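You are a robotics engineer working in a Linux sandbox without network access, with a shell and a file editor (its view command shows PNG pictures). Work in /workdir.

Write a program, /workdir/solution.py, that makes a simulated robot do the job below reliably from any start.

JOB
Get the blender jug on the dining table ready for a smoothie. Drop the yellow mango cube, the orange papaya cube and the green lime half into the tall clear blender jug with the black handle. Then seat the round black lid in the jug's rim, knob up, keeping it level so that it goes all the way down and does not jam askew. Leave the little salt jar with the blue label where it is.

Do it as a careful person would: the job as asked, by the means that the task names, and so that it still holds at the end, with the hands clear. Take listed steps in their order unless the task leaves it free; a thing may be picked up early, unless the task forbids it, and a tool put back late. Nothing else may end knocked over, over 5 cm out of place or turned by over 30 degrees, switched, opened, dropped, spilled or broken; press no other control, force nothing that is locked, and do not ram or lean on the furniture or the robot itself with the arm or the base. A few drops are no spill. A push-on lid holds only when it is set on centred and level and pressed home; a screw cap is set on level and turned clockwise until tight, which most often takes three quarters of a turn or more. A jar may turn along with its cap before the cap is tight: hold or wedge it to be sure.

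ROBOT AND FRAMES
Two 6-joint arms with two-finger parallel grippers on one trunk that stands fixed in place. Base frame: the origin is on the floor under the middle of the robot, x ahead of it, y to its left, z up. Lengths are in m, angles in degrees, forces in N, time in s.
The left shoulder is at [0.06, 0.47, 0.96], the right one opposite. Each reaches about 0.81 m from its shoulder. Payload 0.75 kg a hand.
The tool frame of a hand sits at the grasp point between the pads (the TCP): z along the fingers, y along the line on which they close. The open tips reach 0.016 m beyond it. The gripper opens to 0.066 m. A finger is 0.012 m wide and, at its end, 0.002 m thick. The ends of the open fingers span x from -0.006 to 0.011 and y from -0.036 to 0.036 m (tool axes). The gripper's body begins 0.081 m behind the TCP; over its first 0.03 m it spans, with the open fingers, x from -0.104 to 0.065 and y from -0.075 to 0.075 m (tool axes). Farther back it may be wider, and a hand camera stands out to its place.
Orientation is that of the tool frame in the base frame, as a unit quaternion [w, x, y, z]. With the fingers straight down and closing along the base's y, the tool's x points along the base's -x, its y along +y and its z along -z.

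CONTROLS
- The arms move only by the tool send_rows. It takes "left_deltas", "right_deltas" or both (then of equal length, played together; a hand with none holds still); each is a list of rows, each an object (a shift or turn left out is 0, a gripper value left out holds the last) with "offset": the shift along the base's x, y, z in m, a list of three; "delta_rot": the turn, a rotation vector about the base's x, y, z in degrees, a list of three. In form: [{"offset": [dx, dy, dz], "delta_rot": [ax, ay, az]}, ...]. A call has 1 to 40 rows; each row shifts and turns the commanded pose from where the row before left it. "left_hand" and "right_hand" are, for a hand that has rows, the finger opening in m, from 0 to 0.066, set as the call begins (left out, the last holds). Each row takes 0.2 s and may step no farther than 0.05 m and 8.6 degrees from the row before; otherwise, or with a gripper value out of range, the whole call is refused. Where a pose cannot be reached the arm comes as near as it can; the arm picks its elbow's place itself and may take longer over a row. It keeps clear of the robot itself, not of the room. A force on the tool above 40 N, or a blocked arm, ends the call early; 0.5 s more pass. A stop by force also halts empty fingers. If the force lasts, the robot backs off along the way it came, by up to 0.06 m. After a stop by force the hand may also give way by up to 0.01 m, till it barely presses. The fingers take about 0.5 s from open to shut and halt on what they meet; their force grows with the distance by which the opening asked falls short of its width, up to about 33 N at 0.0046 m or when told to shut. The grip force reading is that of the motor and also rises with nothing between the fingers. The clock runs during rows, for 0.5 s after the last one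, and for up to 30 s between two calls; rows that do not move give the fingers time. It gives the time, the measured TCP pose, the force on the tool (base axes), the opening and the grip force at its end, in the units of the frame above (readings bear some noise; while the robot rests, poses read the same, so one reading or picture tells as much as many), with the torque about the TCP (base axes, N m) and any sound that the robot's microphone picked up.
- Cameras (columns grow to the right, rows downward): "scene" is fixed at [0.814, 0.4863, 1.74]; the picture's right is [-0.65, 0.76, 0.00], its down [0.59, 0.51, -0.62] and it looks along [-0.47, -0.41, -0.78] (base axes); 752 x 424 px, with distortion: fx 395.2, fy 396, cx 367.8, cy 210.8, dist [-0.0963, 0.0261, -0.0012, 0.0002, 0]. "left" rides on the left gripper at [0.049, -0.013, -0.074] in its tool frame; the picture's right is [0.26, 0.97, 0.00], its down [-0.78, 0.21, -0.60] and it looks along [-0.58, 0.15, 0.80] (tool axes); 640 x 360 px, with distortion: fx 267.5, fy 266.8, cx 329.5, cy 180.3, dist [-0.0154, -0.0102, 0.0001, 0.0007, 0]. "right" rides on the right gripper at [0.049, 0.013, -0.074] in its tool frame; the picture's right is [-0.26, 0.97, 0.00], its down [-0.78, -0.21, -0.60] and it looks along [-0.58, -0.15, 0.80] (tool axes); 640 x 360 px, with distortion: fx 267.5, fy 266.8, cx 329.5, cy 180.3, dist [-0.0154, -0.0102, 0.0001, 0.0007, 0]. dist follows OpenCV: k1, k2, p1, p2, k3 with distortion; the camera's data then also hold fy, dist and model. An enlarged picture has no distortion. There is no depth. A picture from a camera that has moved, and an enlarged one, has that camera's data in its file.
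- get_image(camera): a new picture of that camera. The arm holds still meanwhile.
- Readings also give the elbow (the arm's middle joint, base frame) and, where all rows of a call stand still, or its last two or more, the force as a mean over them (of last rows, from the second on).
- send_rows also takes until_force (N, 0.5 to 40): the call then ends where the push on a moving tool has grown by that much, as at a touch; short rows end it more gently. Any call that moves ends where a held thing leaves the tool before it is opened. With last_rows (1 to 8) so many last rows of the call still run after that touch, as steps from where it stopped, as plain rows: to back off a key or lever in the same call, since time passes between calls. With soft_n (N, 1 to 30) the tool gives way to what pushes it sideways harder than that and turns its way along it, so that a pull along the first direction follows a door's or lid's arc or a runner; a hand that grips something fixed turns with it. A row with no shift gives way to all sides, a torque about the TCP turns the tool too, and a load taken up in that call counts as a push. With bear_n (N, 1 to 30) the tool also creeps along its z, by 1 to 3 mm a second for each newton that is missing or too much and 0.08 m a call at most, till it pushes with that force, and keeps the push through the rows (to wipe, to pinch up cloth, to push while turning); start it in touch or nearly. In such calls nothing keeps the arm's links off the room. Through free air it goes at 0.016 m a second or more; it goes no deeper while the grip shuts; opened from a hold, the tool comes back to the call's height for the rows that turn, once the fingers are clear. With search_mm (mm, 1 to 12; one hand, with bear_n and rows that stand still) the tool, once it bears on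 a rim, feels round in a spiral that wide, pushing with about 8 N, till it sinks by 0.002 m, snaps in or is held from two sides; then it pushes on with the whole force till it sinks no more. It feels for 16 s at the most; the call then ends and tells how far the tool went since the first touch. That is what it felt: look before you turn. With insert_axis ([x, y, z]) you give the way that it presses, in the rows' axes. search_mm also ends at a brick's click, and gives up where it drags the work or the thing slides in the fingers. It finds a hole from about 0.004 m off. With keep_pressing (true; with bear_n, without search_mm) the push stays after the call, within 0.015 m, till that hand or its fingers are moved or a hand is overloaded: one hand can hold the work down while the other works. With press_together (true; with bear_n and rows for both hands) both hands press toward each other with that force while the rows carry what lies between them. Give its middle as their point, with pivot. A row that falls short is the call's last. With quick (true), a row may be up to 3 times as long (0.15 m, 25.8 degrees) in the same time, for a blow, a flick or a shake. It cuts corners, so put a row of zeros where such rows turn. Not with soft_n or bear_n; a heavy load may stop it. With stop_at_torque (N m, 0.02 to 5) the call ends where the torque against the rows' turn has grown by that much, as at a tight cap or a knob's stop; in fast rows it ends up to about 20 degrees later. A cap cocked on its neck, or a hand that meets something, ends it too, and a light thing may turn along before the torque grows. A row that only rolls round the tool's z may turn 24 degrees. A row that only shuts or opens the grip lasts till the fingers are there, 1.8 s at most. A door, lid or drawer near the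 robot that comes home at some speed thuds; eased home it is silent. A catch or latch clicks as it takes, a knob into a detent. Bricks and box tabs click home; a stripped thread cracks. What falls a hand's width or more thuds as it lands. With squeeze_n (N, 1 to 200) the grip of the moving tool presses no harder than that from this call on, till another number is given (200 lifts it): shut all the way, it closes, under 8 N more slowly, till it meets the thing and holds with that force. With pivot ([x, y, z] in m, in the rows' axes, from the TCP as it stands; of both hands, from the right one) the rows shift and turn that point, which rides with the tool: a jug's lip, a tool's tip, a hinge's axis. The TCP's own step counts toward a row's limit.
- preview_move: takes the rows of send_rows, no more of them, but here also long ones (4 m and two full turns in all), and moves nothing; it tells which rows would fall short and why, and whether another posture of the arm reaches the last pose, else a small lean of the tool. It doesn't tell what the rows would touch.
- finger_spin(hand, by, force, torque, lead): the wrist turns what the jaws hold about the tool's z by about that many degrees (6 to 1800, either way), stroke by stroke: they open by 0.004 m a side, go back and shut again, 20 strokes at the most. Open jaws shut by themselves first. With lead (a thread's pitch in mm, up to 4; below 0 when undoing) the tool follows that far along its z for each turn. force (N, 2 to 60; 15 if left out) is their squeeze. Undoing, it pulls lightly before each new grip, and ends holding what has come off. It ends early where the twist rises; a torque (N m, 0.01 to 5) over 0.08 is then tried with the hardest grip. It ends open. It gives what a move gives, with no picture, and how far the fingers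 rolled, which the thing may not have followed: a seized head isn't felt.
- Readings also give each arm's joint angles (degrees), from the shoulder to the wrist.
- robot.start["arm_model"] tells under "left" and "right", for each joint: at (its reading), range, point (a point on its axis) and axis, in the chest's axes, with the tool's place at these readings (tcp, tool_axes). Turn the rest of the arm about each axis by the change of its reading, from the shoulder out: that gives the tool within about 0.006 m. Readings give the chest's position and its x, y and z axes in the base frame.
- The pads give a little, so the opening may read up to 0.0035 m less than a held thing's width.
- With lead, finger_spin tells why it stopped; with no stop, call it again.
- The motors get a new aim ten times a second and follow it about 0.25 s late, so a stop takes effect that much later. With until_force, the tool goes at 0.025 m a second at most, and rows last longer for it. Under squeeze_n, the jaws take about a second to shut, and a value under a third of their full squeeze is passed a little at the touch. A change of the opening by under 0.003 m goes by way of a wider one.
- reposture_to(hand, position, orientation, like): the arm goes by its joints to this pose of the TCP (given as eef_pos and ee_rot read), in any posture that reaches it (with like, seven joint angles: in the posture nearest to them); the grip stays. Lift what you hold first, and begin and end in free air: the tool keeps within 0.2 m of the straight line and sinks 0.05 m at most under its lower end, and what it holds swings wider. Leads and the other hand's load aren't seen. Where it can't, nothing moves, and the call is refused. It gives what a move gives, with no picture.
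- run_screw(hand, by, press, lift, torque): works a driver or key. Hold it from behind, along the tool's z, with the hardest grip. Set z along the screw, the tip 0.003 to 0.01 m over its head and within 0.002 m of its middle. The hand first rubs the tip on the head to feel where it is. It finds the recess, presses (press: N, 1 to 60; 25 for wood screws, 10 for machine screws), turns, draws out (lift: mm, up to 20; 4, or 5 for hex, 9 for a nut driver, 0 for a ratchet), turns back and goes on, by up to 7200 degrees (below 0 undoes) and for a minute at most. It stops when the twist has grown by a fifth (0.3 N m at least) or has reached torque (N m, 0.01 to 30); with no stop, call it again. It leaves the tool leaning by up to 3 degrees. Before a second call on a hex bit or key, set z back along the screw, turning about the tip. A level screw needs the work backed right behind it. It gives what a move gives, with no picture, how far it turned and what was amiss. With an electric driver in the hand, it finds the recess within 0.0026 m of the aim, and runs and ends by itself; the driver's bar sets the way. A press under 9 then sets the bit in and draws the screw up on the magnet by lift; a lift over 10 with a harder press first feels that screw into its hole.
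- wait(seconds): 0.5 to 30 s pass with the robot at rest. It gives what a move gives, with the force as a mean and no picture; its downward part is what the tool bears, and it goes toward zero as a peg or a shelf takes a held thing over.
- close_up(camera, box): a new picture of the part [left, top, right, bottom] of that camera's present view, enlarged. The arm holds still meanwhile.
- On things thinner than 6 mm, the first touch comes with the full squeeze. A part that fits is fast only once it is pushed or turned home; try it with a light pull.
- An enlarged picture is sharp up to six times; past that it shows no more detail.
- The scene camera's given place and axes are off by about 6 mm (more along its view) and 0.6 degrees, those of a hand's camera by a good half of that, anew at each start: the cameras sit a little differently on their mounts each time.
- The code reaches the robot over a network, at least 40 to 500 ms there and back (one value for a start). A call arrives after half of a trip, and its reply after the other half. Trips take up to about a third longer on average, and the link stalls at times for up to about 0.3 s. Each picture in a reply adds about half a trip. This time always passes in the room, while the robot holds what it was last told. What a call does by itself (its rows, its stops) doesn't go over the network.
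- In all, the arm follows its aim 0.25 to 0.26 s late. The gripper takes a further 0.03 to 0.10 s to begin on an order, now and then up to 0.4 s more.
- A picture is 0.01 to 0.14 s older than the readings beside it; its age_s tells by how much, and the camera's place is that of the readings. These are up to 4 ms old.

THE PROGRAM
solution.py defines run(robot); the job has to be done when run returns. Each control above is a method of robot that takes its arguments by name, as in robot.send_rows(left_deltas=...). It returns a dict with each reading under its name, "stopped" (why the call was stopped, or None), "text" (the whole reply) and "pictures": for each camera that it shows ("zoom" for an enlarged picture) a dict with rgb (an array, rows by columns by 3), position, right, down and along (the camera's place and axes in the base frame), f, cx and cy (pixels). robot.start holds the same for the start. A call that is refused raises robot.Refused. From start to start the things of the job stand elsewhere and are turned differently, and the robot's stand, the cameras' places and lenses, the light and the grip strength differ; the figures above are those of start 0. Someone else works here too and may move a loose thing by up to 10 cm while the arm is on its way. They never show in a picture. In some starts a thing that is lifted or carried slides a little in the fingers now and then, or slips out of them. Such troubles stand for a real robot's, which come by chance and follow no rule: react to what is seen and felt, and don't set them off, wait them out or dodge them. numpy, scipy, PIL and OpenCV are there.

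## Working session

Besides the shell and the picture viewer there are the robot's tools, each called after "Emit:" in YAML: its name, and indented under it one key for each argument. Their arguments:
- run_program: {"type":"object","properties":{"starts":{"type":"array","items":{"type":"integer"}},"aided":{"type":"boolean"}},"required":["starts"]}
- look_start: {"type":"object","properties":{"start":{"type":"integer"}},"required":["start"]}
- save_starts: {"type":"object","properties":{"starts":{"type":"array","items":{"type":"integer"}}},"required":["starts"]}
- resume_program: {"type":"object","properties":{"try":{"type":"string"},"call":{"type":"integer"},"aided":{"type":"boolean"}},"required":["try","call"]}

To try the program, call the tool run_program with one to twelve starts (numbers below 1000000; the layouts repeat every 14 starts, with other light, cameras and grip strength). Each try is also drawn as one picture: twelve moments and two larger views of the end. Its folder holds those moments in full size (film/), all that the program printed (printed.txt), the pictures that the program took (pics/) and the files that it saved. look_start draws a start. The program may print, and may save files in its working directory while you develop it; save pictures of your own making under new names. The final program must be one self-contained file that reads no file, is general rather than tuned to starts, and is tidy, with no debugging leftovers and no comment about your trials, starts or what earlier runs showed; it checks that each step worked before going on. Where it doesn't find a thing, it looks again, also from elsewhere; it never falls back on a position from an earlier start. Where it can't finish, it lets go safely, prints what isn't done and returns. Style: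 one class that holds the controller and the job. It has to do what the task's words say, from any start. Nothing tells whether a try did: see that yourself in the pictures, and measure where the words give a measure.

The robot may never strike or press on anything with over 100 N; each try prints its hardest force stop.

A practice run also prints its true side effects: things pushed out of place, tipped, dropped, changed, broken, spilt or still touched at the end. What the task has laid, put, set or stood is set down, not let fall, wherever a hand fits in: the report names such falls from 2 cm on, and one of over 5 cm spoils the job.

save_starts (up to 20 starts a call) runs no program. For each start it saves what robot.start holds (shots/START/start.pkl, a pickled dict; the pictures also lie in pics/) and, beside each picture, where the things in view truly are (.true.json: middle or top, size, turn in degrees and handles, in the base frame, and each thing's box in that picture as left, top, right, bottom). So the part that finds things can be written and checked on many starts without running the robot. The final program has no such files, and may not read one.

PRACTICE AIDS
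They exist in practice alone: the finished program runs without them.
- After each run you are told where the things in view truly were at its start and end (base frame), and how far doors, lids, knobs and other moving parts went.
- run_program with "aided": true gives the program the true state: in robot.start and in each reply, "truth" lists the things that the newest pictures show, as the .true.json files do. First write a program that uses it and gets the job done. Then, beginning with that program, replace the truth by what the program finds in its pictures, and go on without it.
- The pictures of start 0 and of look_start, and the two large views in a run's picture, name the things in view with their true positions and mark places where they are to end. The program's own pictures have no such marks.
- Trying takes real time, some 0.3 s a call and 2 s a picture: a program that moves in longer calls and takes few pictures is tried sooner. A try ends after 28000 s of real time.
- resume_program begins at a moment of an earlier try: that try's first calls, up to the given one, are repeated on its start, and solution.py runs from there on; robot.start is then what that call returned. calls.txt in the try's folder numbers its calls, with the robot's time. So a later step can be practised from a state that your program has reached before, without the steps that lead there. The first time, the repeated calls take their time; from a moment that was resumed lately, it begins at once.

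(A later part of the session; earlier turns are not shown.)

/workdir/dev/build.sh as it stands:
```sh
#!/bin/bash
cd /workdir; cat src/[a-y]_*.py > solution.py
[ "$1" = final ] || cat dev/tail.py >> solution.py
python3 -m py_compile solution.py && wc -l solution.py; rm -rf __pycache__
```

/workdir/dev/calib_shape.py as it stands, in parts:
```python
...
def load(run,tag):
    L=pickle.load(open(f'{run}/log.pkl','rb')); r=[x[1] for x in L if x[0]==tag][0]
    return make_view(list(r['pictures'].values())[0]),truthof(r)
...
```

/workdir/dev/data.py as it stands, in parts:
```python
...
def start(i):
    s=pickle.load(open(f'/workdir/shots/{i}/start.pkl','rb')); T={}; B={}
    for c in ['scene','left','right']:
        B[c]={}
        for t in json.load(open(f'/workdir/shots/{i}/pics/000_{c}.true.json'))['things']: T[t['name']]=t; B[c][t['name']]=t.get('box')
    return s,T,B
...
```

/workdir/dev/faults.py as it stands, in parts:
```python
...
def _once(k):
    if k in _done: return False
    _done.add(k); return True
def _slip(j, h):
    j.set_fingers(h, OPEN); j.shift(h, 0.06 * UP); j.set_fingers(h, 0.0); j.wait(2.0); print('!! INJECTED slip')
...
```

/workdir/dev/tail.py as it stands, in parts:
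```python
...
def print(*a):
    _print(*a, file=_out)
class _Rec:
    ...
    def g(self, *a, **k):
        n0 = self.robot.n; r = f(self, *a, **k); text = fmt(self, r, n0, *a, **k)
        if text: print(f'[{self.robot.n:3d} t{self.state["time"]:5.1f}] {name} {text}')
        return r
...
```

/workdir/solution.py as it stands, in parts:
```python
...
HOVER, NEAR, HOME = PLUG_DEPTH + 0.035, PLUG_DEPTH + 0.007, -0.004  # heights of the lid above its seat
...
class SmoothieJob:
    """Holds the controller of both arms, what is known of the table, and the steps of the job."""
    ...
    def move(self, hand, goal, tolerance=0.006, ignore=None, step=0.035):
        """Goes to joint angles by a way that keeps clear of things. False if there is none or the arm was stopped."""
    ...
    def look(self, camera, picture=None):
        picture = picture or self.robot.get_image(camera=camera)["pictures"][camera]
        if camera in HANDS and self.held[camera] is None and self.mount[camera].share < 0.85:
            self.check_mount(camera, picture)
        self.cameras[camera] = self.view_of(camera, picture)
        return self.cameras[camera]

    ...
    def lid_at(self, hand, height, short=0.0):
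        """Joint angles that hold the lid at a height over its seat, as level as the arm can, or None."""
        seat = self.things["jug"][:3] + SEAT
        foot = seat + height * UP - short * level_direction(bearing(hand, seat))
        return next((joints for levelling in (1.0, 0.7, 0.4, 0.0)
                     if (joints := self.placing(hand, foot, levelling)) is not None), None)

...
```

```bash
cd /workdir; for s in 126 127 134; do echo == $s; sed -n '/look_closely . lime/,$p' runs/026_start$s/trace.txt | grep -v rim_from | sed -E 's/look_closely/lc/; s/; the commanded.*//; s/vs true/at/' | cut -c1-135 | tail -n +4; done
```

```text
== 126
[ 68 t 99.0] grip lime -> True width 0.0488
[ 74 t109.7] release l at (521.9 58.7 1050.6) tilt 32 jug est (530.0 56.7 820.0) shift (21.7 -4.8 -2.2)
[ 82 t125.2] lc l lid tilt 46 in tool (-22.6 6.1 121.1) at (394.3 -162.7 807.0) lean/yaw (2.7 -1.2 0.0) share 0.77
[ 85 t132.2] lc l lid tilt 43 in tool (-3.3 -0.9 37.2) at (394.7 -163.0 811.6) lean/yaw (2.5 -0.5 0.0) share 0.75
[ 87 t138.4] lc l lid tilt 43 in tool (-1.7 0.2 -0.2) at (394.7 -163.5 812.9) lean/yaw (2.6 -0.7 0.0) share 0.67
   !! call 89 STOPPED stopped in row 4 (left hand): the held thing left the tool
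[ 92 t150.7] release l at (389.3 -160.3 903.5) tilt 42 jug est (531.6 62.1 820.0) shift (23.2 0.6 -2.2)
[ 92 t150.7] grip lid -> False width 0.066
[ 92 t150.7] take lid FAILED
[ 99 t168.6] lc l lid tilt 42 in tool (-23.4 -1.7 124.4) at (389.4 -158.1 807.6) lean/yaw (2.9 -0.6 0.0) share 0.78
[103 t176.6] lc l lid tilt 43 in tool (-4.9 2.2 37.7) at (390.6 -159.5 811.6) lean/yaw (2.6 -0.4 -0.0) share 0.74
[105 t180.6] lc l lid tilt 43 in tool (1.4 -0.1 40.6) at (390.7 -159.0 811.3) lean/yaw (2.5 -0.5 0.0) share 0.81
[109 t188.5] lc l lid tilt 43 in tool (-3.4 2.9 1.3) at (395.1 -160.7 813.0) lean/yaw (2.7 -0.7 0.0) share 0.64
[114 t196.7] move l ok=True calls 5 at (391.5 -157.3 860.2) err (-1.4 -0.7 1.8)
[115 t196.7] lc l lid tilt 43 in tool (-0.6 4.0 3.6) at (398.6 -162.0 812.7) lean/yaw (2.9 -0.5 -0.0) share 0.68
[118 t202.9] lc l lid tilt 43 in tool (-0.6 2.5 0.1) at (400.5 -162.1 812.8) lean/yaw (2.9 -0.1 -0.0) share 0.67
   !! call 120 STOPPED stopped in row 4 (left hand): the held thing left the tool
[123 t215.1] release l at (395.8 -161.0 909.2) tilt 43 jug est (541.8 59.8 820.0) shift (33.4 -1.7 -2.2)
[123 t215.1] grip lid -> False width 0.0656
[123 t215.1] take lid FAILED
[128 t230.6] lc l lid tilt 45 in tool (-12.5 -18.7 126.0) at (395.7 -160.9 806.6) lean/yaw (2.5 -0.9 -0.0) share 0.80
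[133 t237.8] move l ok=True calls 5 at (379.1 -131.1 879.3) err (-1.0 0.5 -0.8)
[134 t237.8] lc l lid tilt 45 in tool (-5.8 1.3 38.3) at (397.1 -162.4 811.1) lean/yaw (2.6 -0.5 -0.0) share 0.73
[136 t242.5] lc l lid tilt 45 in tool (1.2 -1.5 40.6) at (397.6 -162.3 811.2) lean/yaw (2.6 -0.5 -0.0) share 0.77
[138 t249.0] lc l lid tilt 45 in tool (-83.3 -41.4 67.5) at (409.1 -274.8 822.6) lean/yaw (-0.3 -1.5 -0.0) share 0.56
[139 t255.3] take lid FAILED
[144 t269.4] lc r lid tilt 59 in tool (-17.5 8.9 113.0) at (384.8 -162.4 819.6) lean/yaw (2.1 0.8 -0.0) share 0.88
[146 t272.3] lc r lid tilt 59 in tool (1.0 -0.4 38.7) at (383.3 -163.5 819.4) lean/yaw (2.2 0.4 -0.0) share 0.72
[148 t279.3] lc r lid tilt 59 in tool (-2.8 -1.1 1.6) at (387.3 -162.4 820.0) lean/yaw (0.9 3.1 0.0) share 0.73
[150 t286.8] grip lid -> True width 0.0509
[157 t295.0] post_watcher left (513.4 65.6 809.2) (2.3 1.0) scene (522.3 63.0 820.3) (0.2 0.4) 0.90/221 0.89/218
[161 t302.4] measure_lid (-3.3 4.9 50.2)(-0.6 1.7) | l (-5.3 5.2 50.8)(-0.7 1.6) 0.86/91 0.86/169 | s (-0.4 0.0 57.9)(-0.8 1.9) 0.94/73
[168 t309.9] measure_lid (1.5 -1.4 18.9)(0.1 0.1) | l (2.5 -3.1 17.9)(-0.0 -0.4) 0.91/96 0.84/150 | s (2.3 -2.0 20.7)(-0.2 0.9) 0.94/74
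[171 t311.4] measure_lid (0.7 -0.7 19.6)(-0.3 -0.4) | l (2.4 -2.8 18.0)(-0.3 -0.9) 0.90/95 0.81/144 | s (1.8 -2.2 22.6)(-0.5 0.1) 0.94/
[174 t314.4] measure_lid (0.4 1.5 0.5)(-0.2 0.6) | l (3.2 -1.1 -1.9)(-0.3 -0.1) 0.93/97 0.80/111 | s (1.4 -0.5 4.1)(-0.6 1.3) 0.94/75 0
[177 t316.9] measure_lid (-0.6 -0.3 0.3)(-0.2 0.9) | l (1.9 -2.8 -1.9)(-0.2 0.2) 0.92/95 0.83/116 | s (0.6 -2.3 3.9)(-0.4 1.5) 0.94/75 
[178 t318.4] press_lid_home -> True
[179 t319.6] release r at (517.7 50.8 1055.6) tilt 62 jug est (525.7 58.3 819.1) shift (13.4 1.0 -2.2)
[183 t326.9] measure_lid (0.0 -0.3 0.1)(0.3 0.4) | l (2.6 -3.3 -2.3)(-0.0 0.1) 0.93/123 0.82/115 | s (0.9 -1.3 2.4)(0.5 0.3) 0.86/107 0
The lid is seated.
pictures 72 calls 184 time 330.8
== 127
[ 61 t 99.3] lc l lime tilt 0 in tool (-0.1 4.2 0.3) at (388.7 386.8 818.0) lean/yaw (0.1 0.2 0.0) share 0.84
[ 63 t101.0] lc l lime tilt 0 in tool (0.8 1.1 -1.4) at (388.5 386.5 818.5) lean/yaw (-0.0 0.2 0.0) share 0.82
   !! call 65 STOPPED stopped in row 6 (left hand): the held thing left the tool
[ 68 t111.0] release l at (392.1 385.4 888.2) tilt 0 jug est (461.1 57.4 820.0) shift (2.8 -8.2 -3.3)
[ 68 t111.0] grip lime -> False width 0.0659
[ 68 t111.0] take lime FAILED
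[ 73 t117.2] lc l lime tilt 0 in tool (-26.9 -12.0 127.0) at (385.6 382.1 812.8) lean/yaw (0.0 0.1 0.0) share 0.92
[ 75 t120.3] lc l lime tilt 0 in tool (-1.0 6.5 36.2) at (387.5 389.3 817.3) lean/yaw (0.0 0.0 -0.0) share 0.92
[ 78 t123.0] lc l lime tilt 0 in tool (-0.0 -1.0 39.5) at (387.1 388.7 817.7) lean/yaw (0.0 0.1 -0.0) share 0.91
[ 80 t125.7] lc l lime tilt 0 in tool (-0.2 2.8 -0.9) at (388.3 391.4 818.0) lean/yaw (0.0 0.2 -0.0) share 0.88
[ 82 t130.0] grip lime -> True width 0.0502
   .. call 88 heard thud 
[ 88 t144.1] release l at (454.7 59.9 1044.6) tilt 30 jug est (460.6 57.2 820.0) shift (1.9 -8.1 -3.3)
[ 95 t156.7] lc r lid tilt 53 in tool (-28.4 -1.2 116.6) at (433.5 -219.1 824.2) lean/yaw (1.7 -0.4 -0.0) share 0.88
[ 98 t161.1] lc r lid tilt 53 in tool (0.4 2.1 39.7) at (432.4 -219.4 823.4) lean/yaw (1.7 -0.7 -0.0) share 0.88
[100 t164.3] lc r lid tilt 53 in tool (0.8 1.1 -2.1) at (429.7 -219.8 822.9) lean/yaw (1.7 -1.3 -0.0) share 0.66
[102 t172.6] grip lid -> True width 0.0506
   !! call 103 STOPPED stopped in row 9 (right hand): the held thing left the tool
   .. call 103 heard thud 
[103 t175.6] move r ok=False calls 1 at (388.9 -135.9 1054.3) err (54.3 -28.8 -70.1)
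[106 t180.5] release r at (389.8 -136.8 1050.9) tilt 54 jug est (456.1 54.7 820.0) shift (-2.2 -11.0 -3.3)
[111 t190.6] lc r lid tilt 51 in tool (-39.7 2.2 116.8) at (427.0 -179.1 824.4) lean/yaw (1.7 -0.3 0.0) share 0.91
[113 t193.8] lc r lid tilt 53 in tool (0.8 1.1 38.0) at (426.0 -179.2 823.3) lean/yaw (1.8 -0.5 0.0) share 0.86
[115 t196.9] lc r lid tilt 53 in tool (1.2 -0.5 0.5) at (425.9 -178.8 823.3) lean/yaw (1.0 0.3 -0.0) share 0.67
[117 t204.5] grip lid -> True width 0.0502
   !! call 118 STOPPED stopped in row 9 (right hand): the held thing left the tool
[118 t207.1] move r ok=False calls 1 at (353.3 -110.9 1103.4) err (18.4 -4.8 -22.9)
[121 t212.0] release r at (355.2 -112.3 1101.4) tilt 54 jug est (458.8 56.3 820.0) shift (0.4 -9.2 -3.3)
[126 t222.6] lc r lid tilt 51 in tool (-44.3 1.6 115.0) at (406.1 -128.4 825.1) lean/yaw (1.5 0.0 0.0) share 0.83
[130 t229.0] move r ok=True calls 4 at (380.7 -155.3 894.0) err (1.8 -0.1 0.4)
[131 t229.0] lc r lid tilt 53 in tool (2.0 2.4 40.3) at (405.6 -127.6 823.8) lean/yaw (2.1 -0.4 0.0) share 0.81
[134 t233.4] lc r lid tilt 53 in tool (2.8 0.4 -1.7) at (403.3 -127.9 823.9) lean/yaw (1.3 -0.3 0.0) share 0.74
[136 t241.5] grip lid -> True width 0.0499
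[143 t250.9] post_watcher left (439.0 51.5 817.8) (-0.4 2.0) scene (462.5 55.9 825.7) (0.5 -0.5) 0.88/216 0.90/220
[148 t262.7] move r ok=True calls 5 at (455.6 56.5 1108.3) err (-1.3 1.2 2.8)
[150 t262.7] measure_lid (0.1 1.4 42.6)(-0.4 -0.9) | l (0.2 1.9 42.6)(0.0 -0.9) 0.94/103 0.79/152 | s (1.6 -0.2 45.4)(-1.3 -0.8) 0.94/8
[154 t266.8] measure_lid (-0.3 -0.2 18.6)(0.0 -0.1) | l (0.1 -0.1 18.4)(0.5 -0.0) 0.93/98 0.76/135 | s (1.5 -2.0 22.2)(-0.8 -0.2) 0.93/
[157 t270.8] measure_lid (0.9 1.6 -1.9)(-0.2 -0.0) | l (2.0 0.6 -2.7)(-0.3 0.1) 0.91/96 0.77/106 | s (-0.1 2.2 -3.4)(-0.0 -0.3) 0.94/83
[160 t273.6] measure_lid (-0.4 -1.8 -1.7)(0.1 -0.2) | l (0.4 -2.6 -2.4)(-0.0 -0.0) 0.90/95 0.70/97 | s (-1.6 -1.0 -3.7)(0.3 -0.6) 0.93/
[161 t275.9] press_lid_home -> True
[162 t277.4] release r at (456.2 51.9 1063.8) tilt 54 jug est (457.6 57.6 827.6) shift (-0.5 -8.3 -3.3)
[166 t284.8] measure_lid (-0.4 -2.1 -2.0)(-0.1 -0.3) | l (0.3 -3.0 -2.6)(-0.4 0.0) 0.93/123 0.74/102 | s (-1.5 -1.2 -3.7)(0.3 -0.7) 0.9
The lid is seated.
pictures 67 calls 167 time 289.6
== 134
[ 64 t 97.3] lc l lime tilt 0 in tool (1.0 -0.0 35.9) at (283.9 462.8 819.6) lean/yaw (-0.0 0.0 -0.0) share 0.92
[ 67 t101.0] lc l lime tilt 0 in tool (1.0 0.8 -0.0) at (283.1 462.7 820.5) lean/yaw (-0.0 0.1 0.0) share 0.85
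   !! call 69 STOPPED stopped in row 8 (left hand): the held thing left the tool
[ 72 t110.9] release l at (287.8 465.3 893.6) tilt 0 jug est (454.7 59.9 820.0) shift (-14.2 -11.9 -1.5)
[ 72 t110.9] grip lime -> False width 0.0655
[ 72 t110.9] take lime FAILED
[ 77 t117.9] lc l lime tilt 0 in tool (-24.4 0.5 125.7) at (286.3 462.8 817.3) lean/yaw (-0.0 0.1 -0.0) share 0.92
[ 80 t121.8] lc l lime tilt 0 in tool (0.7 -0.2 36.2) at (284.4 462.2 819.9) lean/yaw (-0.0 0.0 0.0) share 0.91
[ 82 t124.7] lc l lime tilt 0 in tool (2.0 -1.0 0.2) at (283.9 462.2 820.3) lean/yaw (0.0 0.1 -0.0) share 0.82
[ 84 t129.4] grip lime -> True width 0.0489
   .. call 90 heard thud 
[ 90 t143.5] release l at (456.0 67.4 1044.8) tilt 30 jug est (455.3 58.8 820.0) shift (-13.6 -12.0 -1.5)
[ 97 t155.7] lc r lid tilt 53 in tool (-20.4 -5.9 127.3) at (453.2 -211.2 812.4) lean/yaw (0.6 1.0 0.0) share 0.81
[ 99 t158.9] lc r lid tilt 53 in tool (-4.3 0.2 37.9) at (452.9 -211.5 815.1) lean/yaw (0.8 0.8 -0.0) share 0.67
[101 t165.4] lc r lid tilt 53 in tool (0.9 1.1 -0.1) at (453.0 -211.2 814.1) lean/yaw (-1.9 5.9 -0.0) share 0.67
[103 t173.2] grip lid -> True width 0.0497
[110 t182.1] post_watcher left (458.5 55.3 828.1) (-0.0 -0.7) scene (461.8 53.7 821.1) (-0.3 -0.7) 0.86/210 0.92/226
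   !! call 111 STOPPED stopped in row 22 (right hand): the held thing left the tool
[111 t188.9] move r ok=False calls 1 at (457.4 52.5 1099.0) err (-0.7 0.2 -6.5)
[111 t188.9] line_up_lid FAILED
[113 t193.1] release r at (457.1 52.2 1142.9) tilt 55 jug est (459.9 55.9 820.0) shift (-8.9 -15.8 -1.5)
[116 t198.2] measure_lid (-0.1 -3.1 -1.8)(-0.5 0.2) | l (-1.0 -1.4 -0.6)(-1.1 0.0) 0.89/118 0.83/114 | s (0.1 -7.2 3.3)(0.2 0.5) 0.94/1
The lid is seated.
pictures 47 calls 117 time 202.6
```

View /workdir/runs/026_start134/film.png

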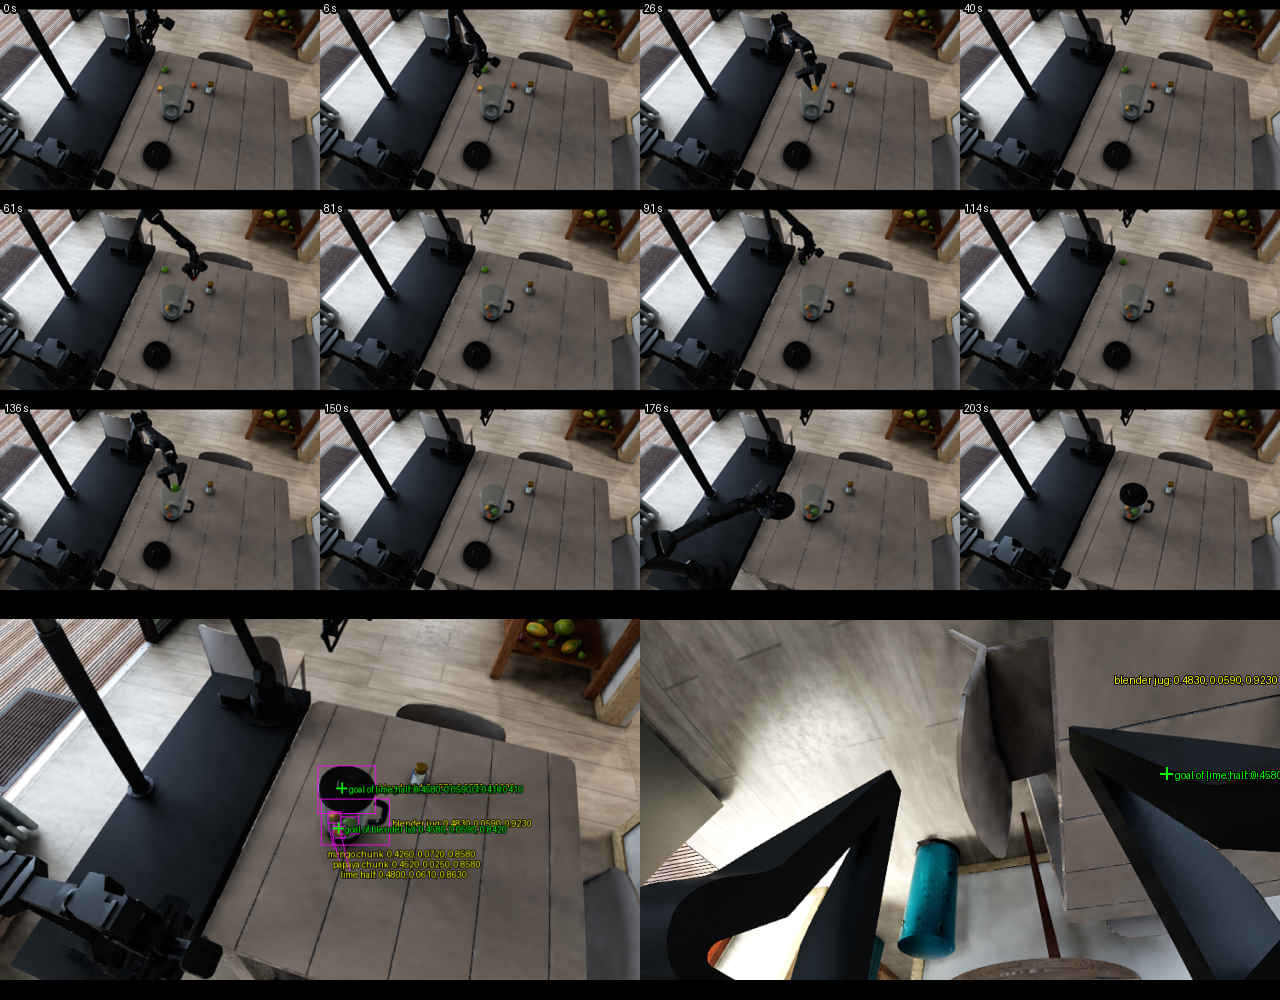

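```bash
cd /workdir; python3 - <<'E'
import pickle
for run,h,rng in (('026_start127','right',list(range(101,106))+list(range(116,120))+list(range(135,139))),('026_start134','right',range(102,113)),('026_start126','left',list(range(88,91))+list(range(119,122)))):
    L=pickle.load(open(f'runs/{run}/log.pkl','rb')); print(run)
    for i in rng:
        n,kw,r=L[i]
        if h+'_joint angles' in r:
            print(i,n[:4],[len(v) for k,v in kw.items() if 'deltas' in k],r['time'],r[h+'_eef_pos'],r[h+'_gripper_width'],r[h+'_finger_force'],r[h+'_ft_force'],r[h+'_joint angles'][4:],(r['stopped'] or '')[:18])
E
```

```text
026_start127
101 send [2] 170.0 [0.4281, -0.2215, 0.8673] 0.0506 33.2 [-7.5, -4.9, 1.5] [-1.0, -20.8, 0.4] 
102 send [9] 172.6 [0.4281, -0.2216, 0.9183] 0.0506 32.4 [-1.3, 0.9, -12.3] [-2.0, -10.6, 1.5] 
103 send [11] 175.6 [0.3889, -0.1359, 1.0543] 0.0 22.7 [0.8, 0.0, 6.6] [-3.2, 17.9, 2.7] stopped in row 9 (
104 send [2] 176.7 [0.3894, -0.1366, 1.0531] 0.0 22.3 [0.7, 0.8, 6.2] [-3.4, 17.7, 2.7] 
105 wait [] 178.9 [0.3895, -0.1368, 1.0523] 0.0 22.6 [0.1, 0.0, 5.8] [-3.4, 17.7, 2.7] 
116 send [2] 202.2 [0.4221, -0.1809, 0.8696] 0.0502 33.0 [-6.1, -4.1, 5.4] [-0.3, -18.5, -0.2] 
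117 send [8] 204.5 [0.4218, -0.1825, 0.9189] 0.0502 33.3 [0.2, -0.7, -12.7] [0.8, -9.0, -1.4] 
118 send [10] 207.1 [0.3533, -0.1109, 1.1034] 0.0003 24.0 [-0.5, 2.0, 6.7] [-0.3, 27.1, -0.3] stopped in row 9 (
119 send [2] 208.2 [0.3536, -0.111, 1.1025] 0.0003 23.8 [-1.1, 1.6, 6.5] [-0.3, 27.0, -0.3] 
135 send [2] 239.2 [0.4021, -0.1297, 0.8694] 0.0499 32.8 [-1.7, -3.1, 5.6] [0.8, -16.4, -0.8] 
136 send [8] 241.5 [0.4018, -0.1302, 0.9162] 0.0499 33.2 [0.0, -1.7, -12.3] [2.3, -6.3, -2.1] 
137 send [10] 244.6 [0.3359, -0.1073, 1.1265] 0.0498 33.1 [2.6, 0.6, -10.0] [1.3, 33.0, -1.3] 
026_start134
102 send [2] 170.9 [0.4501, -0.214, 0.8596] 0.0497 23.1 [-6.1, -2.9, 6.1] [0.1, -20.8, 0.1] 
103 send [8] 173.2 [0.4498, -0.2147, 0.908] 0.0497 23.0 [-0.3, 0.2, -13.1] [-1.1, -11.6, 1.4] 
104 send [11] 176.1 [0.3337, -0.1076, 1.1269] 0.0496 22.9 [3.8, 6.8, -3.4] [1.3, 32.5, -0.9] 
106 send [19] 181.0 [0.3333, -0.1075, 1.1293] 0.0496 22.7 [4.6, 7.0, -0.8] [1.5, 32.5, -1.0] 
107 wait [] 182.1 [0.3333, -0.1076, 1.1296] 0.0496 22.7 [3.7, 7.0, -2.3] [1.5, 32.4, -1.0] 
111 send [22] 188.9 [0.4574, 0.0525, 1.099] 0.0003 18.3 [10.7, 14.7, 8.1] [-0.2, 41.1, 0.7] stopped in row 22 
112 send [5] 190.6 [0.4571, 0.0521, 1.1434] 0.0003 17.8 [-17.4, -22.4, -12.6] [-0.1, 48.2, 0.7] 
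026_start126
88 send [2] 143.4 [0.3909, -0.16, 0.8573] 0.0495 27.1 [-13.2, 25.3, 1.6] [-0.4, 33.9, 0.0] 
89 send [4] 145.7 [0.3897, -0.16, 0.9039] 0.0 20.4 [6.5, -14.7, 1.7] [0.0, 40.8, 0.1] stopped in row 4 (
90 send [2] 146.7 [0.3897, -0.16, 0.9037] 0.0 20.7 [4.2, -8.1, 1.9] [0.0, 40.8, 0.1] 
119 send [2] 208.0 [0.3955, -0.1591, 0.859] 0.0495 26.5 [14.6, -26.5, 0.2] [0.0, 33.5, -0.2] 
120 send [4] 210.2 [0.3953, -0.1612, 0.9095] 0.0 21.4 [4.0, -9.2, 2.3] [0.5, 40.9, -0.1] stopped in row 4 (
121 send [2] 211.2 [0.3954, -0.1612, 0.9094] 0.0 20.6 [3.6, -8.0, 0.8] [0.5, 40.9, -0.1] 
```

Emit:
run_program:
  starts: [127,134,126]
  aided: true

```text
start 127: the program ran to its end; ended at 241 s after 143 calls; force stops 0; side effects: none; picture: runs/027_start127/film.png
truly, at the start (base frame, m): mango chunk middle [0.431, 0.205, 0.831], turned 87.0 degrees; blender jug middle [0.434, 0.058, 0.923], turned -176.0 degrees; papaya chunk middle [0.509, 0.204, 0.831], turned -169.0 degrees; lime half middle [0.389, 0.386, 0.833], turned -8.0 degrees; blender lid middle [0.428, -0.214, 0.839], turned -120.0 degrees
truly, at the end (base frame, m): mango chunk middle [0.432, 0.078, 0.858], turned 149.0 degrees; blender jug middle [0.434, 0.059, 0.923], turned -177.0 degrees; papaya chunk middle [0.489, 0.074, 0.859], turned 26.0 degrees; lime half middle [0.458, 0.037, 0.863], turned -36.0 degrees; blender lid middle [0.457, 0.058, 1.032], turned -107.0 degrees
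   .. call 22 heard thud DROP mango z 1.039 r 7 tilt 1 jug moved (0.0 1.0 0.0)
   !! call 63 STOPPED stopped in row 6 (left hand): the held thing left the tool; the commanded pose is now the measured one
[ 66 t115.4] grip lime -> False width 0.0661
[ 66 t115.4] take lime FAILED
[104 t185.1] regain_posture !! r calls 1 joints (37.6 -6.2 120.5 1.0 15.1 -0.8) cmd (37.7 -8.1 119.5 -0.1 15.3 0.3) None
The lid is seated.
pictures 58 calls 143 time 241.3

start 134: the program ran to its end; ended at 193 s after 114 calls; force stops 0; side effects: none; picture: runs/027_start134/film.png
truly, at the start (base frame, m): mango chunk middle [0.336, 0.22, 0.831], turned 102.0 degrees; blender jug middle [0.483, 0.059, 0.923], turned 1.0 degrees; papaya chunk middle [0.539, 0.313, 0.831], turned 140.0 degrees; lime half middle [0.318, 0.39, 0.833], turned -172.0 degrees; blender lid middle [0.452, -0.208, 0.839], turned -102.0 degrees
truly, at the end (base frame, m): mango chunk middle [0.442, 0.091, 0.858], turned 27.0 degrees; blender jug middle [0.483, 0.059, 0.923], turned 1.0 degrees; papaya chunk middle [0.472, 0.029, 0.859], turned 116.0 degrees; lime half middle [0.483, 0.072, 0.869], turned 171.0 degrees; blender lid middle [0.456, 0.061, 1.032], turned -83.0 degrees
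The lid is seated.
pictures 48 calls 114 time 192.6

start 126: the program ran to its end; ended at 234 s after 138 calls; force stops 0; side effects: none; picture: runs/027_start126/film.png
truly, at the start (base frame, m): mango chunk middle [0.358, 0.138, 0.831], turned 4.0 degrees; blender jug middle [0.504, 0.065, 0.923], turned 151.0 degrees; papaya chunk middle [0.594, 0.301, 0.831], turned 77.0 degrees; lime half middle [0.313, 0.333, 0.833], turned 150.0 degrees; blender lid middle [0.39, -0.173, 0.839], turned -135.0 degrees
truly, at the end (base frame, m): mango chunk middle [0.548, 0.029, 0.858], turned 131.0 degrees; blender jug middle [0.504, 0.065, 0.923], turned 151.0 degrees; papaya chunk middle [0.499, 0.067, 0.858], turned -11.0 degrees; lime half middle [0.541, 0.075, 0.869], turned 125.0 degrees; blender lid middle [0.524, 0.052, 1.032], turned -116.0 degrees
   !! call 60 STOPPED stopped in row 7 (left hand): the held thing left the tool; the commanded pose is now the measured one
[ 63 t 99.2] grip lime -> False width 0.0658
[ 63 t 99.2] take lime FAILED
The lid is seated.
pictures 59 calls 138 time 233.7
```

```bash
cd /workdir; python3 - <<'E'
import glob,re,pickle,numpy as np
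rows=[]
for f in sorted(glob.glob('runs/0*/trace.txt')):
    if int(f[5:8])<16 or '022_start27' in f: continue
    lines=open(f).read().split('\n'); L=pickle.load(open(f[:-9]+'log.pkl','rb')); looks=[]
    other=sum('left the tool' in l for l in lines)
    for i,line in enumerate(lines):
        m=re.search(r'look_closely (\w) lid tilt (\d+) in tool \(([-\d. ]+)\) vs true \(([-\d. ]+)\).*share ([\d.]+)',line)
        if m: looks.append((m.group(1),int(m.group(2)),np.array(m.group(3).split(),float),np.array(m.group(4).split(),float),float(m.group(5))))
        m=re.search(r'\[ *(\d+) .*grip lid -> (\w+)',line)
        if m:
            n=int(m.group(1)); h={'l':'left','r':'right'}[looks[-1][0]]
            k=max(k for k in range(n+1) if L[k][1].get('squeeze_n')==200); g=L[k][2]
            rest='\n'.join(lines[i+1:]).split('grip lid')[0]
            out='LIFT' if m.group(2)=='False' else 'CARRY' if 'left the tool' in rest else ''
            far=[l for l in looks if l[2][2]>25][-1]
            rows.append((out,f[5:-10].replace('_start','s'),h[0],looks[-1][1],looks[-1][2],looks[-1][4],looks[-1][3][2]-far[3][2],g[h+'_gripper_width'],g[h+'_finger_force'],other))
np.set_printoptions(precision=1,suppress=True)
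for r in rows:
    if r[0]: print(*r[:6],f'dz {r[6]:.1f}',*r[7:])
ok=[r for r in rows if not r[0]]
print(len(ok),'held'); 
for name,v in (('miss x',[r[4][0] for r in ok]),('miss z',[r[4][2] for r in ok]),('share',[100*r[5] for r in ok]),('dz',[r[6] for r in ok]),('width',[1e3*r[7] for r in ok]),('force',[r[8] for r in ok])): print(name,np.percentile(v,[0,10,25,50,75,90,100]))
E
sed -n '/look_closely r lid/,/post_watcher/p' runs/027_start127/trace.txt | cut -c1-150; python3 - <<'E'
import pickle
L=pickle.load(open('/workdir/runs/027_start127/log.pkl','rb'))
for i in range(97,107):
    n,kw,r=L[i]
    if 'right_joint angles' in r: print(i,n,[len(v) for k,v in kw.items() if 'deltas' in k],r['right_joint angles'],[l[50:] for l in r['text'].split('\n') if 'reach' in l])
E
```

```text
LIFT 016s10 l 37 [ 0.4 -0.8 -0.6] 0.82 dz -0.1 0.0496 33.0 1
LIFT 016s6 r 45 [ 1.6 -1.5  0.2] 0.81 dz -1.7 0.0498 33.2 1
LIFT 017s33 l 59 [ 0.6 -1.8  0.2] 0.72 dz -0.7 0.0505 21.9 0
LIFT 018s109 r 59 [ 3.1 -0.2  1.3] 0.64 dz -2.9 0.0509 33.4 1
LIFT 020s116 r 42 [-0.8 -3.7 -0.7] 0.83 dz 0.5 0.0506 19.9 0
LIFT 020s123 r 43 [ 0.7 -0.3 -1.3] 0.86 dz -0.2 0.0512 26.5 1
LIFT 026s126 l 43 [-1.7  0.2 -0.2] 0.67 dz 1.3 0.0495 27.1 2
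LIFT 026s126 l 43 [-0.6  2.5  0.1] 0.67 dz 1.5 0.0495 26.5 2
CARRY 026s127 r 53 [ 0.8  1.1 -2.1] 0.66 dz -0.5 0.0506 33.2 3
CARRY 026s127 r 53 [ 1.2 -0.5  0.5] 0.67 dz 0.0 0.0502 33.0 3
CARRY 026s134 r 53 [ 0.9  1.1 -0.1] 0.67 dz -1.0 0.0497 23.1 2
79 held
miss x [-3.2 -2.4 -1.4 -0.5  0.6  1.8  3.4]
miss z [-2.9 -1.3 -0.8  0.2  1.2  2.  38. ]
share [59.  62.8 64.  74.  80.  83.2 88. ]
dz [-2.2 -0.9 -0.4  0.3  1.2  1.7  3.8]
width [49.1 49.6 49.7 50.3 50.8 51.1 51.6]
force [19.7 22.1 25.9 32.8 33.  33.2 33.6]
[ 94 t163.7] look_closely r lid tilt 53 in tool (-27.2 -0.5 115.7) vs true (5.2 -5.1 4.5) lean/yaw (1.7 -0.5 -0.0) share 0.88
[ 96 t167.0] look_closely r lid tilt 53 in tool (2.8 3.9 38.9) vs true (2.8 -5.2 3.7) lean/yaw (1.3 -1.0 0.0) share 0.83
[100 t172.5] look_closely r lid tilt 53 in tool (-0.5 0.2 0.9) vs true (2.0 -5.7 3.4) lean/yaw (1.7 -1.4 0.0) share 0.65
[102 t181.9] grip lid -> True width 0.0501
[104 t185.1] regain_posture !! r calls 1 joints (37.6 -6.2 120.5 1.0 15.1 -0.8) cmd (37.7 -8.1 119.5 -0.1 15.3 0.3) None
[111 t195.0] post_watcher left (-19.8 -8.4 -2.9) (-0.3 1.9) scene (2.0 -7.1 5.8) (0.5 -0.4) 0.89/218 0.91/222
97 send_rows [10] [34.0, 12.3, 0.0, 135.5, -2.6, -20.6, 2.3] []
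98 send_rows [2] [34.0, 11.7, 0.0, 135.4, 0.5, -20.6, -0.6] []
99 send_rows [2] [33.9, 11.9, 0.0, 135.9, -0.6, -20.7, 0.6] []
101 send_rows [2] [33.9, 12.0, 0.0, 136.1, 0.1, -21.0, 0.2] []
102 send_rows [9] [33.9, 3.0, 0.0, 134.4, 1.7, -10.5, -1.5] []
103 send_rows [11] [38.2, -0.7, 0.0, 127.8, 10.2, 0.3, -10.1] ["arm can: row 3 (row 3: the arm can't take that pose from this posture; short by 0.016 m and 1.0 degrees)"]
104 reposture_to [] [37.7, -6.2, 0.0, 120.5, 1.0, 15.0, -0.8] []
105 send_rows [13] [52.1, -12.1, 0.0, 106.6, 0.2, 33.8, 0.1] []
```

```bash
cd /workdir/dev; cat >> faults.py <<'E'
if 'E' in FAULTS:
    _lu3 = SmoothieJob.line_up_lid
    def _lu4(j, h):
        if _once('half'):
            short = 0.025 + 0.1 * (1e4 * j.robot.start['left_eef_pos'][0] % 97) / 97
            j.move(h, j.lid_at(h, HOVER, short), 0.003, step=0.025); _slip(j, h); t = j.robot.T['lid']
            j.look('scene'); t = j.robot.T['lid']; print(f'!! short {short:.3f} lid now', t['centre'], t['tilt']); return False
        return _lu3(j, h)
    SmoothieJob.line_up_lid = _lu4
    SmoothieJob.add_fruit = lambda j, n: j.in_jug.add(n) or True
E
sed -i "s/short = 0.025 + .*/short = np.random.default_rng().uniform(0.025, 0.125)/" faults.py; ./build.sh; echo "FAULTS='E'" >> ../solution.py; cat faults.py >> ../solution.py; python3 -m py_compile ../solution.py; rm -rf ../__pycache__
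```

```text
1493 solution.py
```

Emit:
run_program:
  starts: [1,2,3,4,5,8,9,10]
  aided: true

```text
start 1: the program ran to its end; ended at 466 s after 175 calls; force stops 1, the hardest at 40 N; side effects: none; picture: runs/028_start1/film.png
truly, at the start (base frame, m): mango chunk middle [0.431, 0.205, 0.831], turned 87.0 degrees; blender jug middle [0.434, 0.058, 0.923], turned -176.0 degrees; papaya chunk middle [0.509, 0.204, 0.831], turned -169.0 degrees; lime half middle [0.389, 0.386, 0.833], turned -8.0 degrees; blender lid middle [0.428, -0.214, 0.839], turned -120.0 degrees
truly, at the end (base frame, m): mango chunk middle [0.431, 0.205, 0.831], turned 87.0 degrees; blender jug middle [0.434, 0.058, 0.923], turned -176.0 degrees; papaya chunk middle [0.509, 0.204, 0.831], turned -169.0 degrees; lime half middle [0.389, 0.386, 0.833], turned -8.0 degrees; blender lid middle [0.361, -0.088, 0.839], turned 6.0 degrees
!! INJECTED slip
!! short 0.077 lid now [0.342, -0.056, 0.839] 180
[ 45 t 97.7] measure_lid (-15.5 -8.0 -38.9)(1.5 -4.2) TRUE (-117.2 -115.8 -193.5) tilt 180 | l None 0.90/221 0.48/63 | s (-15.5 -8
[ 51 t111.7] look_closely l lid NOT SEEN 0.36 21
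[ 51 t111.7] take lid FAILED
[ 81 t193.3] look_closely l lid NOT SEEN 0.54 90
   !! call 102 STOPPED stopped in row 3 (left hand): the force on the tool passed its limit at 40 N (the readings are from after t
[102 t246.3] move l ok=False calls 1 at (361.8 -45.3 874.6) err (-1.3 1.4 4.4)
[103 t247.8] take lid FAILED
[121 t304.6] look_closely r lid NOT SEEN 0.47 95
[139 t358.8] look_closely r lid NOT SEEN 0.53 107
[150 t390.8] take lid FAILED
[170 t444.9] look_closely r lid NOT SEEN 0.59 61
[173 t459.2] regain_posture !! r calls 1 joints (41.4 30.0 96.0 60.4 46.3 -100.8) cmd (41.2 28.2 95.5 60.1 46.3 -100.7) None
[174 t461.2] grip lid -> False width 0.0656
[174 t461.2] take lid FAILED
Not done: the lid is not seated.
pictures 70 calls 175 time 466.2

start 2: the program ran to its end; ended at 437 s after 204 calls; force stops 3, the hardest at 40 N; side effects: none; picture: runs/028_start2/film.png
truly, at the start (base frame, m): mango chunk middle [0.402, 0.282, 0.831], turned 124.0 degrees; blender jug middle [0.469, 0.075, 0.923], turned 159.0 degrees; papaya chunk middle [0.498, 0.241, 0.831], turned -53.0 degrees; lime half middle [0.376, 0.42, 0.833], turned 57.0 degrees; blender lid middle [0.43, -0.185, 0.839], turned 106.0 degrees
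truly, at the end (base frame, m): mango chunk middle [0.402, 0.282, 0.831], turned 124.0 degrees; blender jug middle [0.469, 0.075, 0.923], turned 159.0 degrees; papaya chunk middle [0.498, 0.241, 0.831], turned -53.0 degrees; lime half middle [0.376, 0.42, 0.833], turned 57.0 degrees; blender lid middle [0.407, -0.105, 0.839], turned -165.0 degrees
!! INJECTED slip
!! short 0.106 lid now [0.395, -0.104, 0.839] 180
[ 37 t 60.5] measure_lid None TRUE (-97.6 -169.9 -193.5) tilt 180 | l None 0.91/222 0.47/63 | s None 0.47/63 0.49/61
   !! call 75 STOPPED stopped in row 3 (left hand): the force on the tool passed its limit at 40 N (the readings are from after th
[ 75 t132.4] move l ok=False calls 1 at (420.6 -113.5 874.0) err (-6.1 2.2 2.4)
[ 76 t134.7] take lid FAILED
   !! call 103 STOPPED stopped in row 9 (right hand): the force on the tool passed its limit at 40 N (the readings are from after 
[103 t192.8] move r ok=False calls 1 at (452.8 -111.8 879.4) err (3.0 4.5 23.7)
[104 t195.2] take lid FAILED
   !! call 144 STOPPED stopped in row 2 (left hand): the force on the tool passed its limit at 40 N (the readings are from after t
[144 t288.6] move l ok=False calls 1 at (416.9 -94.2 889.6) err (11.0 -3.3 -4.3)
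[145 t290.5] take lid FAILED
[156 t315.9] look_closely r lid NOT SEEN 0.54 77
[194 t404.9] regain_posture !! r calls 1 joints (28.2 0.8 116.6 -0.6 14.5 -26.9) cmd (28.2 -1.3 115.9 -0.3 14.7 -27.2) None
[203 t431.4] take lid FAILED
Not done: the lid is not seated.
pictures 64 calls 204 time 436.9

start 3: the program ran to its end; ended at 454 s after 201 calls; force stops 1, the hardest at 46 N; side effects: none; picture: runs/028_start3/film.png
truly, at the start (base frame, m): mango chunk middle [0.452, 0.163, 0.831], turned 110.0 degrees; blender jug middle [0.528, -0.008, 0.923], turned 129.0 degrees; papaya chunk middle [0.557, 0.324, 0.831], turned 177.0 degrees; lime half middle [0.37, 0.401, 0.833], turned -126.0 degrees; blender lid middle [0.488, -0.231, 0.839], turned -95.0 degrees
truly, at the end (base frame, m): mango chunk middle [0.452, 0.163, 0.831], turned 110.0 degrees; blender jug middle [0.528, 0.006, 0.923], turned 119.0 degrees; papaya chunk middle [0.557, 0.324, 0.831], turned 177.0 degrees; lime half middle [0.37, 0.401, 0.833], turned -126.0 degrees; blender lid middle [0.407, -0.117, 0.839], turned -41.0 degrees
!! INJECTED slip
!! short 0.075 lid now [0.438, -0.114, 0.839] 180
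[ 36 t 64.9] measure_lid None TRUE (-105.9 -86.3 -193.5) tilt 180 | l None 0.92/226 0.35/67 | s None 0.35/67 0.67/84
   !! call 63 STOPPED stopped in row 2 (right hand): the force on the tool passed its limit at 46 N (the readings are from after t
[ 63 t131.8] move r ok=False calls 1 at (438.1 -119.6 869.9) err (1.1 4.0 6.5)
[ 64 t134.2] take lid FAILED
[ 90 t201.1] take lid FAILED
[149 t329.3] take lid FAILED
[197 t440.2] look_closely r lid NOT SEEN 0.55 128
[200 t449.2] grip lid -> False width 0.0656
[200 t449.2] take lid FAILED
Not done: the lid is not seated.
pictures 67 calls 201 time 454.2

start 4: the program ran to its end; ended at 550 s after 220 calls; force stops 1, the hardest at 44 N; side effects: none; picture: runs/028_start4/film.png
truly, at the start (base frame, m): mango chunk middle [0.367, 0.245, 0.831], turned -83.0 degrees; blender jug middle [0.459, 0.043, 0.923], turned 94.0 degrees; papaya chunk middle [0.618, 0.351, 0.831], turned 164.0 degrees; lime half middle [0.349, 0.414, 0.833], turned -69.0 degrees; blender lid middle [0.421, -0.262, 0.839], turned -4.0 degrees
truly, at the end (base frame, m): mango chunk middle [0.367, 0.245, 0.831], turned -83.0 degrees; blender jug middle [0.459, 0.043, 0.923], turned 93.0 degrees; papaya chunk middle [0.618, 0.351, 0.831], turned 164.0 degrees; lime half middle [0.349, 0.414, 0.833], turned -69.0 degrees; blender lid middle [0.341, -0.099, 0.839], turned -94.0 degrees
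!! INJECTED slip
!! short 0.112 lid now [0.377, -0.093, 0.839] 180
[ 34 t 64.6] measure_lid None TRUE (-83.3 -110.7 -193.5) tilt 180 | l None 0.97/237 0.59/92 | s None 0.59/92 0.62/77
[ 86 t204.2] take lid FAILED
   !! call 120 STOPPED stopped in row 2 (right hand): the force on the tool passed its limit at 44 N (the readings are from after 
[120 t278.6] move r ok=False calls 5 at (382.7 -100.0 880.3) err (0.8 1.1 2.7)
[121 t280.7] take lid FAILED
[174 t404.0] look_closely r lid NOT SEEN 0.47 97
[177 t417.0] grip lid -> False width 0.0659
[177 t417.0] take lid FAILED
[219 t542.5] take lid FAILED
Not done: the lid is not seated.
pictures 73 calls 220 time 549.6

start 5: the program ran to its end; ended at 151 s after 83 calls; force stops 0; side effects: none; picture: runs/028_start5/film.png
truly, at the start (base frame, m): mango chunk middle [0.423, 0.385, 0.831], turned 76.0 degrees; blender jug middle [0.48, 0.12, 0.923], turned -157.0 degrees; papaya chunk middle [0.477, 0.292, 0.831], turned -82.0 degrees; lime half middle [0.319, 0.434, 0.833], turned -112.0 degrees; blender lid middle [0.366, -0.21, 0.839], turned 15.0 degrees
truly, at the end (base frame, m): mango chunk middle [0.423, 0.385, 0.831], turned 76.0 degrees; blender jug middle [0.48, 0.12, 0.923], turned -157.0 degrees; papaya chunk middle [0.477, 0.292, 0.831], turned -82.0 degrees; lime half middle [0.319, 0.434, 0.833], turned -112.0 degrees; blender lid middle [0.503, 0.128, 1.032], turned 43.0 degrees
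!! INJECTED slip
!! short 0.038 lid now [0.471, 0.145, 1.045] 0
The lid is seated.
pictures 37 calls 83 time 150.8

start 8: the program ran to its end; ended at 449 s after 206 calls; force stops 1, the hardest at 40 N; side effects: none; picture: runs/028_start8/film.png
truly, at the start (base frame, m): mango chunk middle [0.336, 0.22, 0.831], turned 102.0 degrees; blender jug middle [0.483, 0.059, 0.923], turned 1.0 degrees; papaya chunk middle [0.539, 0.313, 0.831], turned 140.0 degrees; lime half middle [0.318, 0.39, 0.833], turned -172.0 degrees; blender lid middle [0.452, -0.208, 0.839], turned -102.0 degrees
truly, at the end (base frame, m): mango chunk middle [0.336, 0.22, 0.831], turned 102.0 degrees; blender jug middle [0.531, 0.094, 0.923], turned 2.0 degrees; papaya chunk middle [0.539, 0.313, 0.831], turned 140.0 degrees; lime half middle [0.318, 0.39, 0.833], turned -172.0 degrees; blender lid middle [0.363, -0.042, 0.839], turned -1.0 degrees
!! INJECTED slip
!! short 0.094 lid now [0.369, -0.049, 0.839] 180
[ 34 t 62.9] measure_lid None TRUE (-88.7 -107.6 -193.5) tilt 180 | l None 0.90/221 0.35/51 | s None 0.35/51 0.64/80
[ 42 t 84.6] look_closely r lid NOT SEEN 0.54 88
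[ 98 t203.3] take lid FAILED
[158 t336.5] take lid FAILED
   !! call 184 STOPPED stopped in row 2 (left hand): the force on the tool passed its limit at 40 N (the readings are from after t
[184 t381.9] move l ok=False calls 2 at (370.3 -51.1 881.2) err (-0.4 -1.8 5.8)
[185 t383.8] take lid FAILED
[205 t442.4] grip lid -> False width 0.066
[205 t442.4] take lid FAILED
Not done: the lid is not seated.
pictures 67 calls 206 time 448.8

start 9: the program ran to its end; ended at 420 s after 176 calls; force stops 1, the hardest at 40 N; side effects: none; picture: runs/028_start9/film.png
truly, at the start (base frame, m): mango chunk middle [0.355, 0.192, 0.831], turned -60.0 degrees; blender jug middle [0.438, 0.029, 0.923], turned 101.0 degrees; papaya chunk middle [0.597, 0.153, 0.831], turned -128.0 degrees; lime half middle [0.4, 0.362, 0.833], turned 145.0 degrees; blender lid middle [0.452, -0.251, 0.839], turned 136.0 degrees
truly, at the end (base frame, m): mango chunk middle [0.355, 0.192, 0.831], turned -60.0 degrees; blender jug middle [0.438, 0.029, 0.923], turned 101.0 degrees; papaya chunk middle [0.597, 0.153, 0.831], turned -128.0 degrees; lime half middle [0.4, 0.362, 0.833], turned 145.0 degrees; blender lid middle [0.327, -0.111, 0.839], turned 74.0 degrees
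!! INJECTED slip
!! short 0.118 lid now [0.326, -0.105, 0.839] 180
[ 32 t 53.9] measure_lid None TRUE (-116.8 -109.2 -193.5) tilt 180 | l None 0.93/227 0.37/49 | s None 0.37/49 0.48/60
   !! call 54 STOPPED stopped in row 2 (left hand): the force on the tool passed its limit at 40 N (the readings are from after th
[ 54 t117.9] move l ok=False calls 3 at (342.1 -109.8 878.7) err (-1.2 -1.8 7.2)
[ 55 t119.6] take lid FAILED
[ 89 t201.7] grip lid -> False width 0.0658
[ 89 t201.7] take lid FAILED
[120 t275.7] grip lid -> False width 0.0661
[120 t275.7] take lid FAILED
[175 t414.5] take lid FAILED
Not done: the lid is not seated.
pictures 59 calls 176 time 419.5

start 10: the program ran to its end; ended at 539 s after 240 calls; force stops 1, the hardest at 43 N; side effects: none; picture: runs/028_start10/film.png
truly, at the start (base frame, m): mango chunk middle [0.403, 0.243, 0.831], turned -27.0 degrees; blender jug middle [0.566, 0.046, 0.923], turned -5.0 degrees; papaya chunk middle [0.49, 0.255, 0.831], turned -48.0 degrees; lime half middle [0.318, 0.364, 0.833], turned -7.0 degrees; blender lid middle [0.359, -0.081, 0.839], turned 101.0 degrees
truly, at the end (base frame, m): mango chunk middle [0.403, 0.243, 0.831], turned -27.0 degrees; blender jug middle [0.566, 0.046, 0.923], turned -5.0 degrees; papaya chunk middle [0.49, 0.255, 0.831], turned -48.0 degrees; lime half middle [0.318, 0.364, 0.833], turned -7.0 degrees; blender lid middle [0.333, -0.081, 0.839], turned 166.0 degrees
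!! INJECTED slip
!! short 0.110 lid now [0.344, -0.113, 0.839] 180
[ 36 t 63.9] measure_lid None TRUE (-196.8 -161.2 -193.5) tilt 180 | l None 0.85/209 0.65/86 | s None 0.65/86 0.54/68
[102 t207.1] take lid FAILED
   !! call 128 STOPPED stopped in row 2 (left hand): the force on the tool passed its limit at 43 N (the readings are from after t
[128 t265.2] move l ok=False calls 5 at (345.4 -82.8 874.0) err (0.4 -1.8 5.0)
[129 t267.2] take lid FAILED
[140 t296.7] look_closely r lid NOT SEEN 0.55 92
[156 t337.8] look_closely r lid NOT SEEN 0.54 75
[173 t395.4] take lid FAILED
[239 t532.6] take lid FAILED
Not done: the lid is not seated.
pictures 76 calls 240 time 538.4
```

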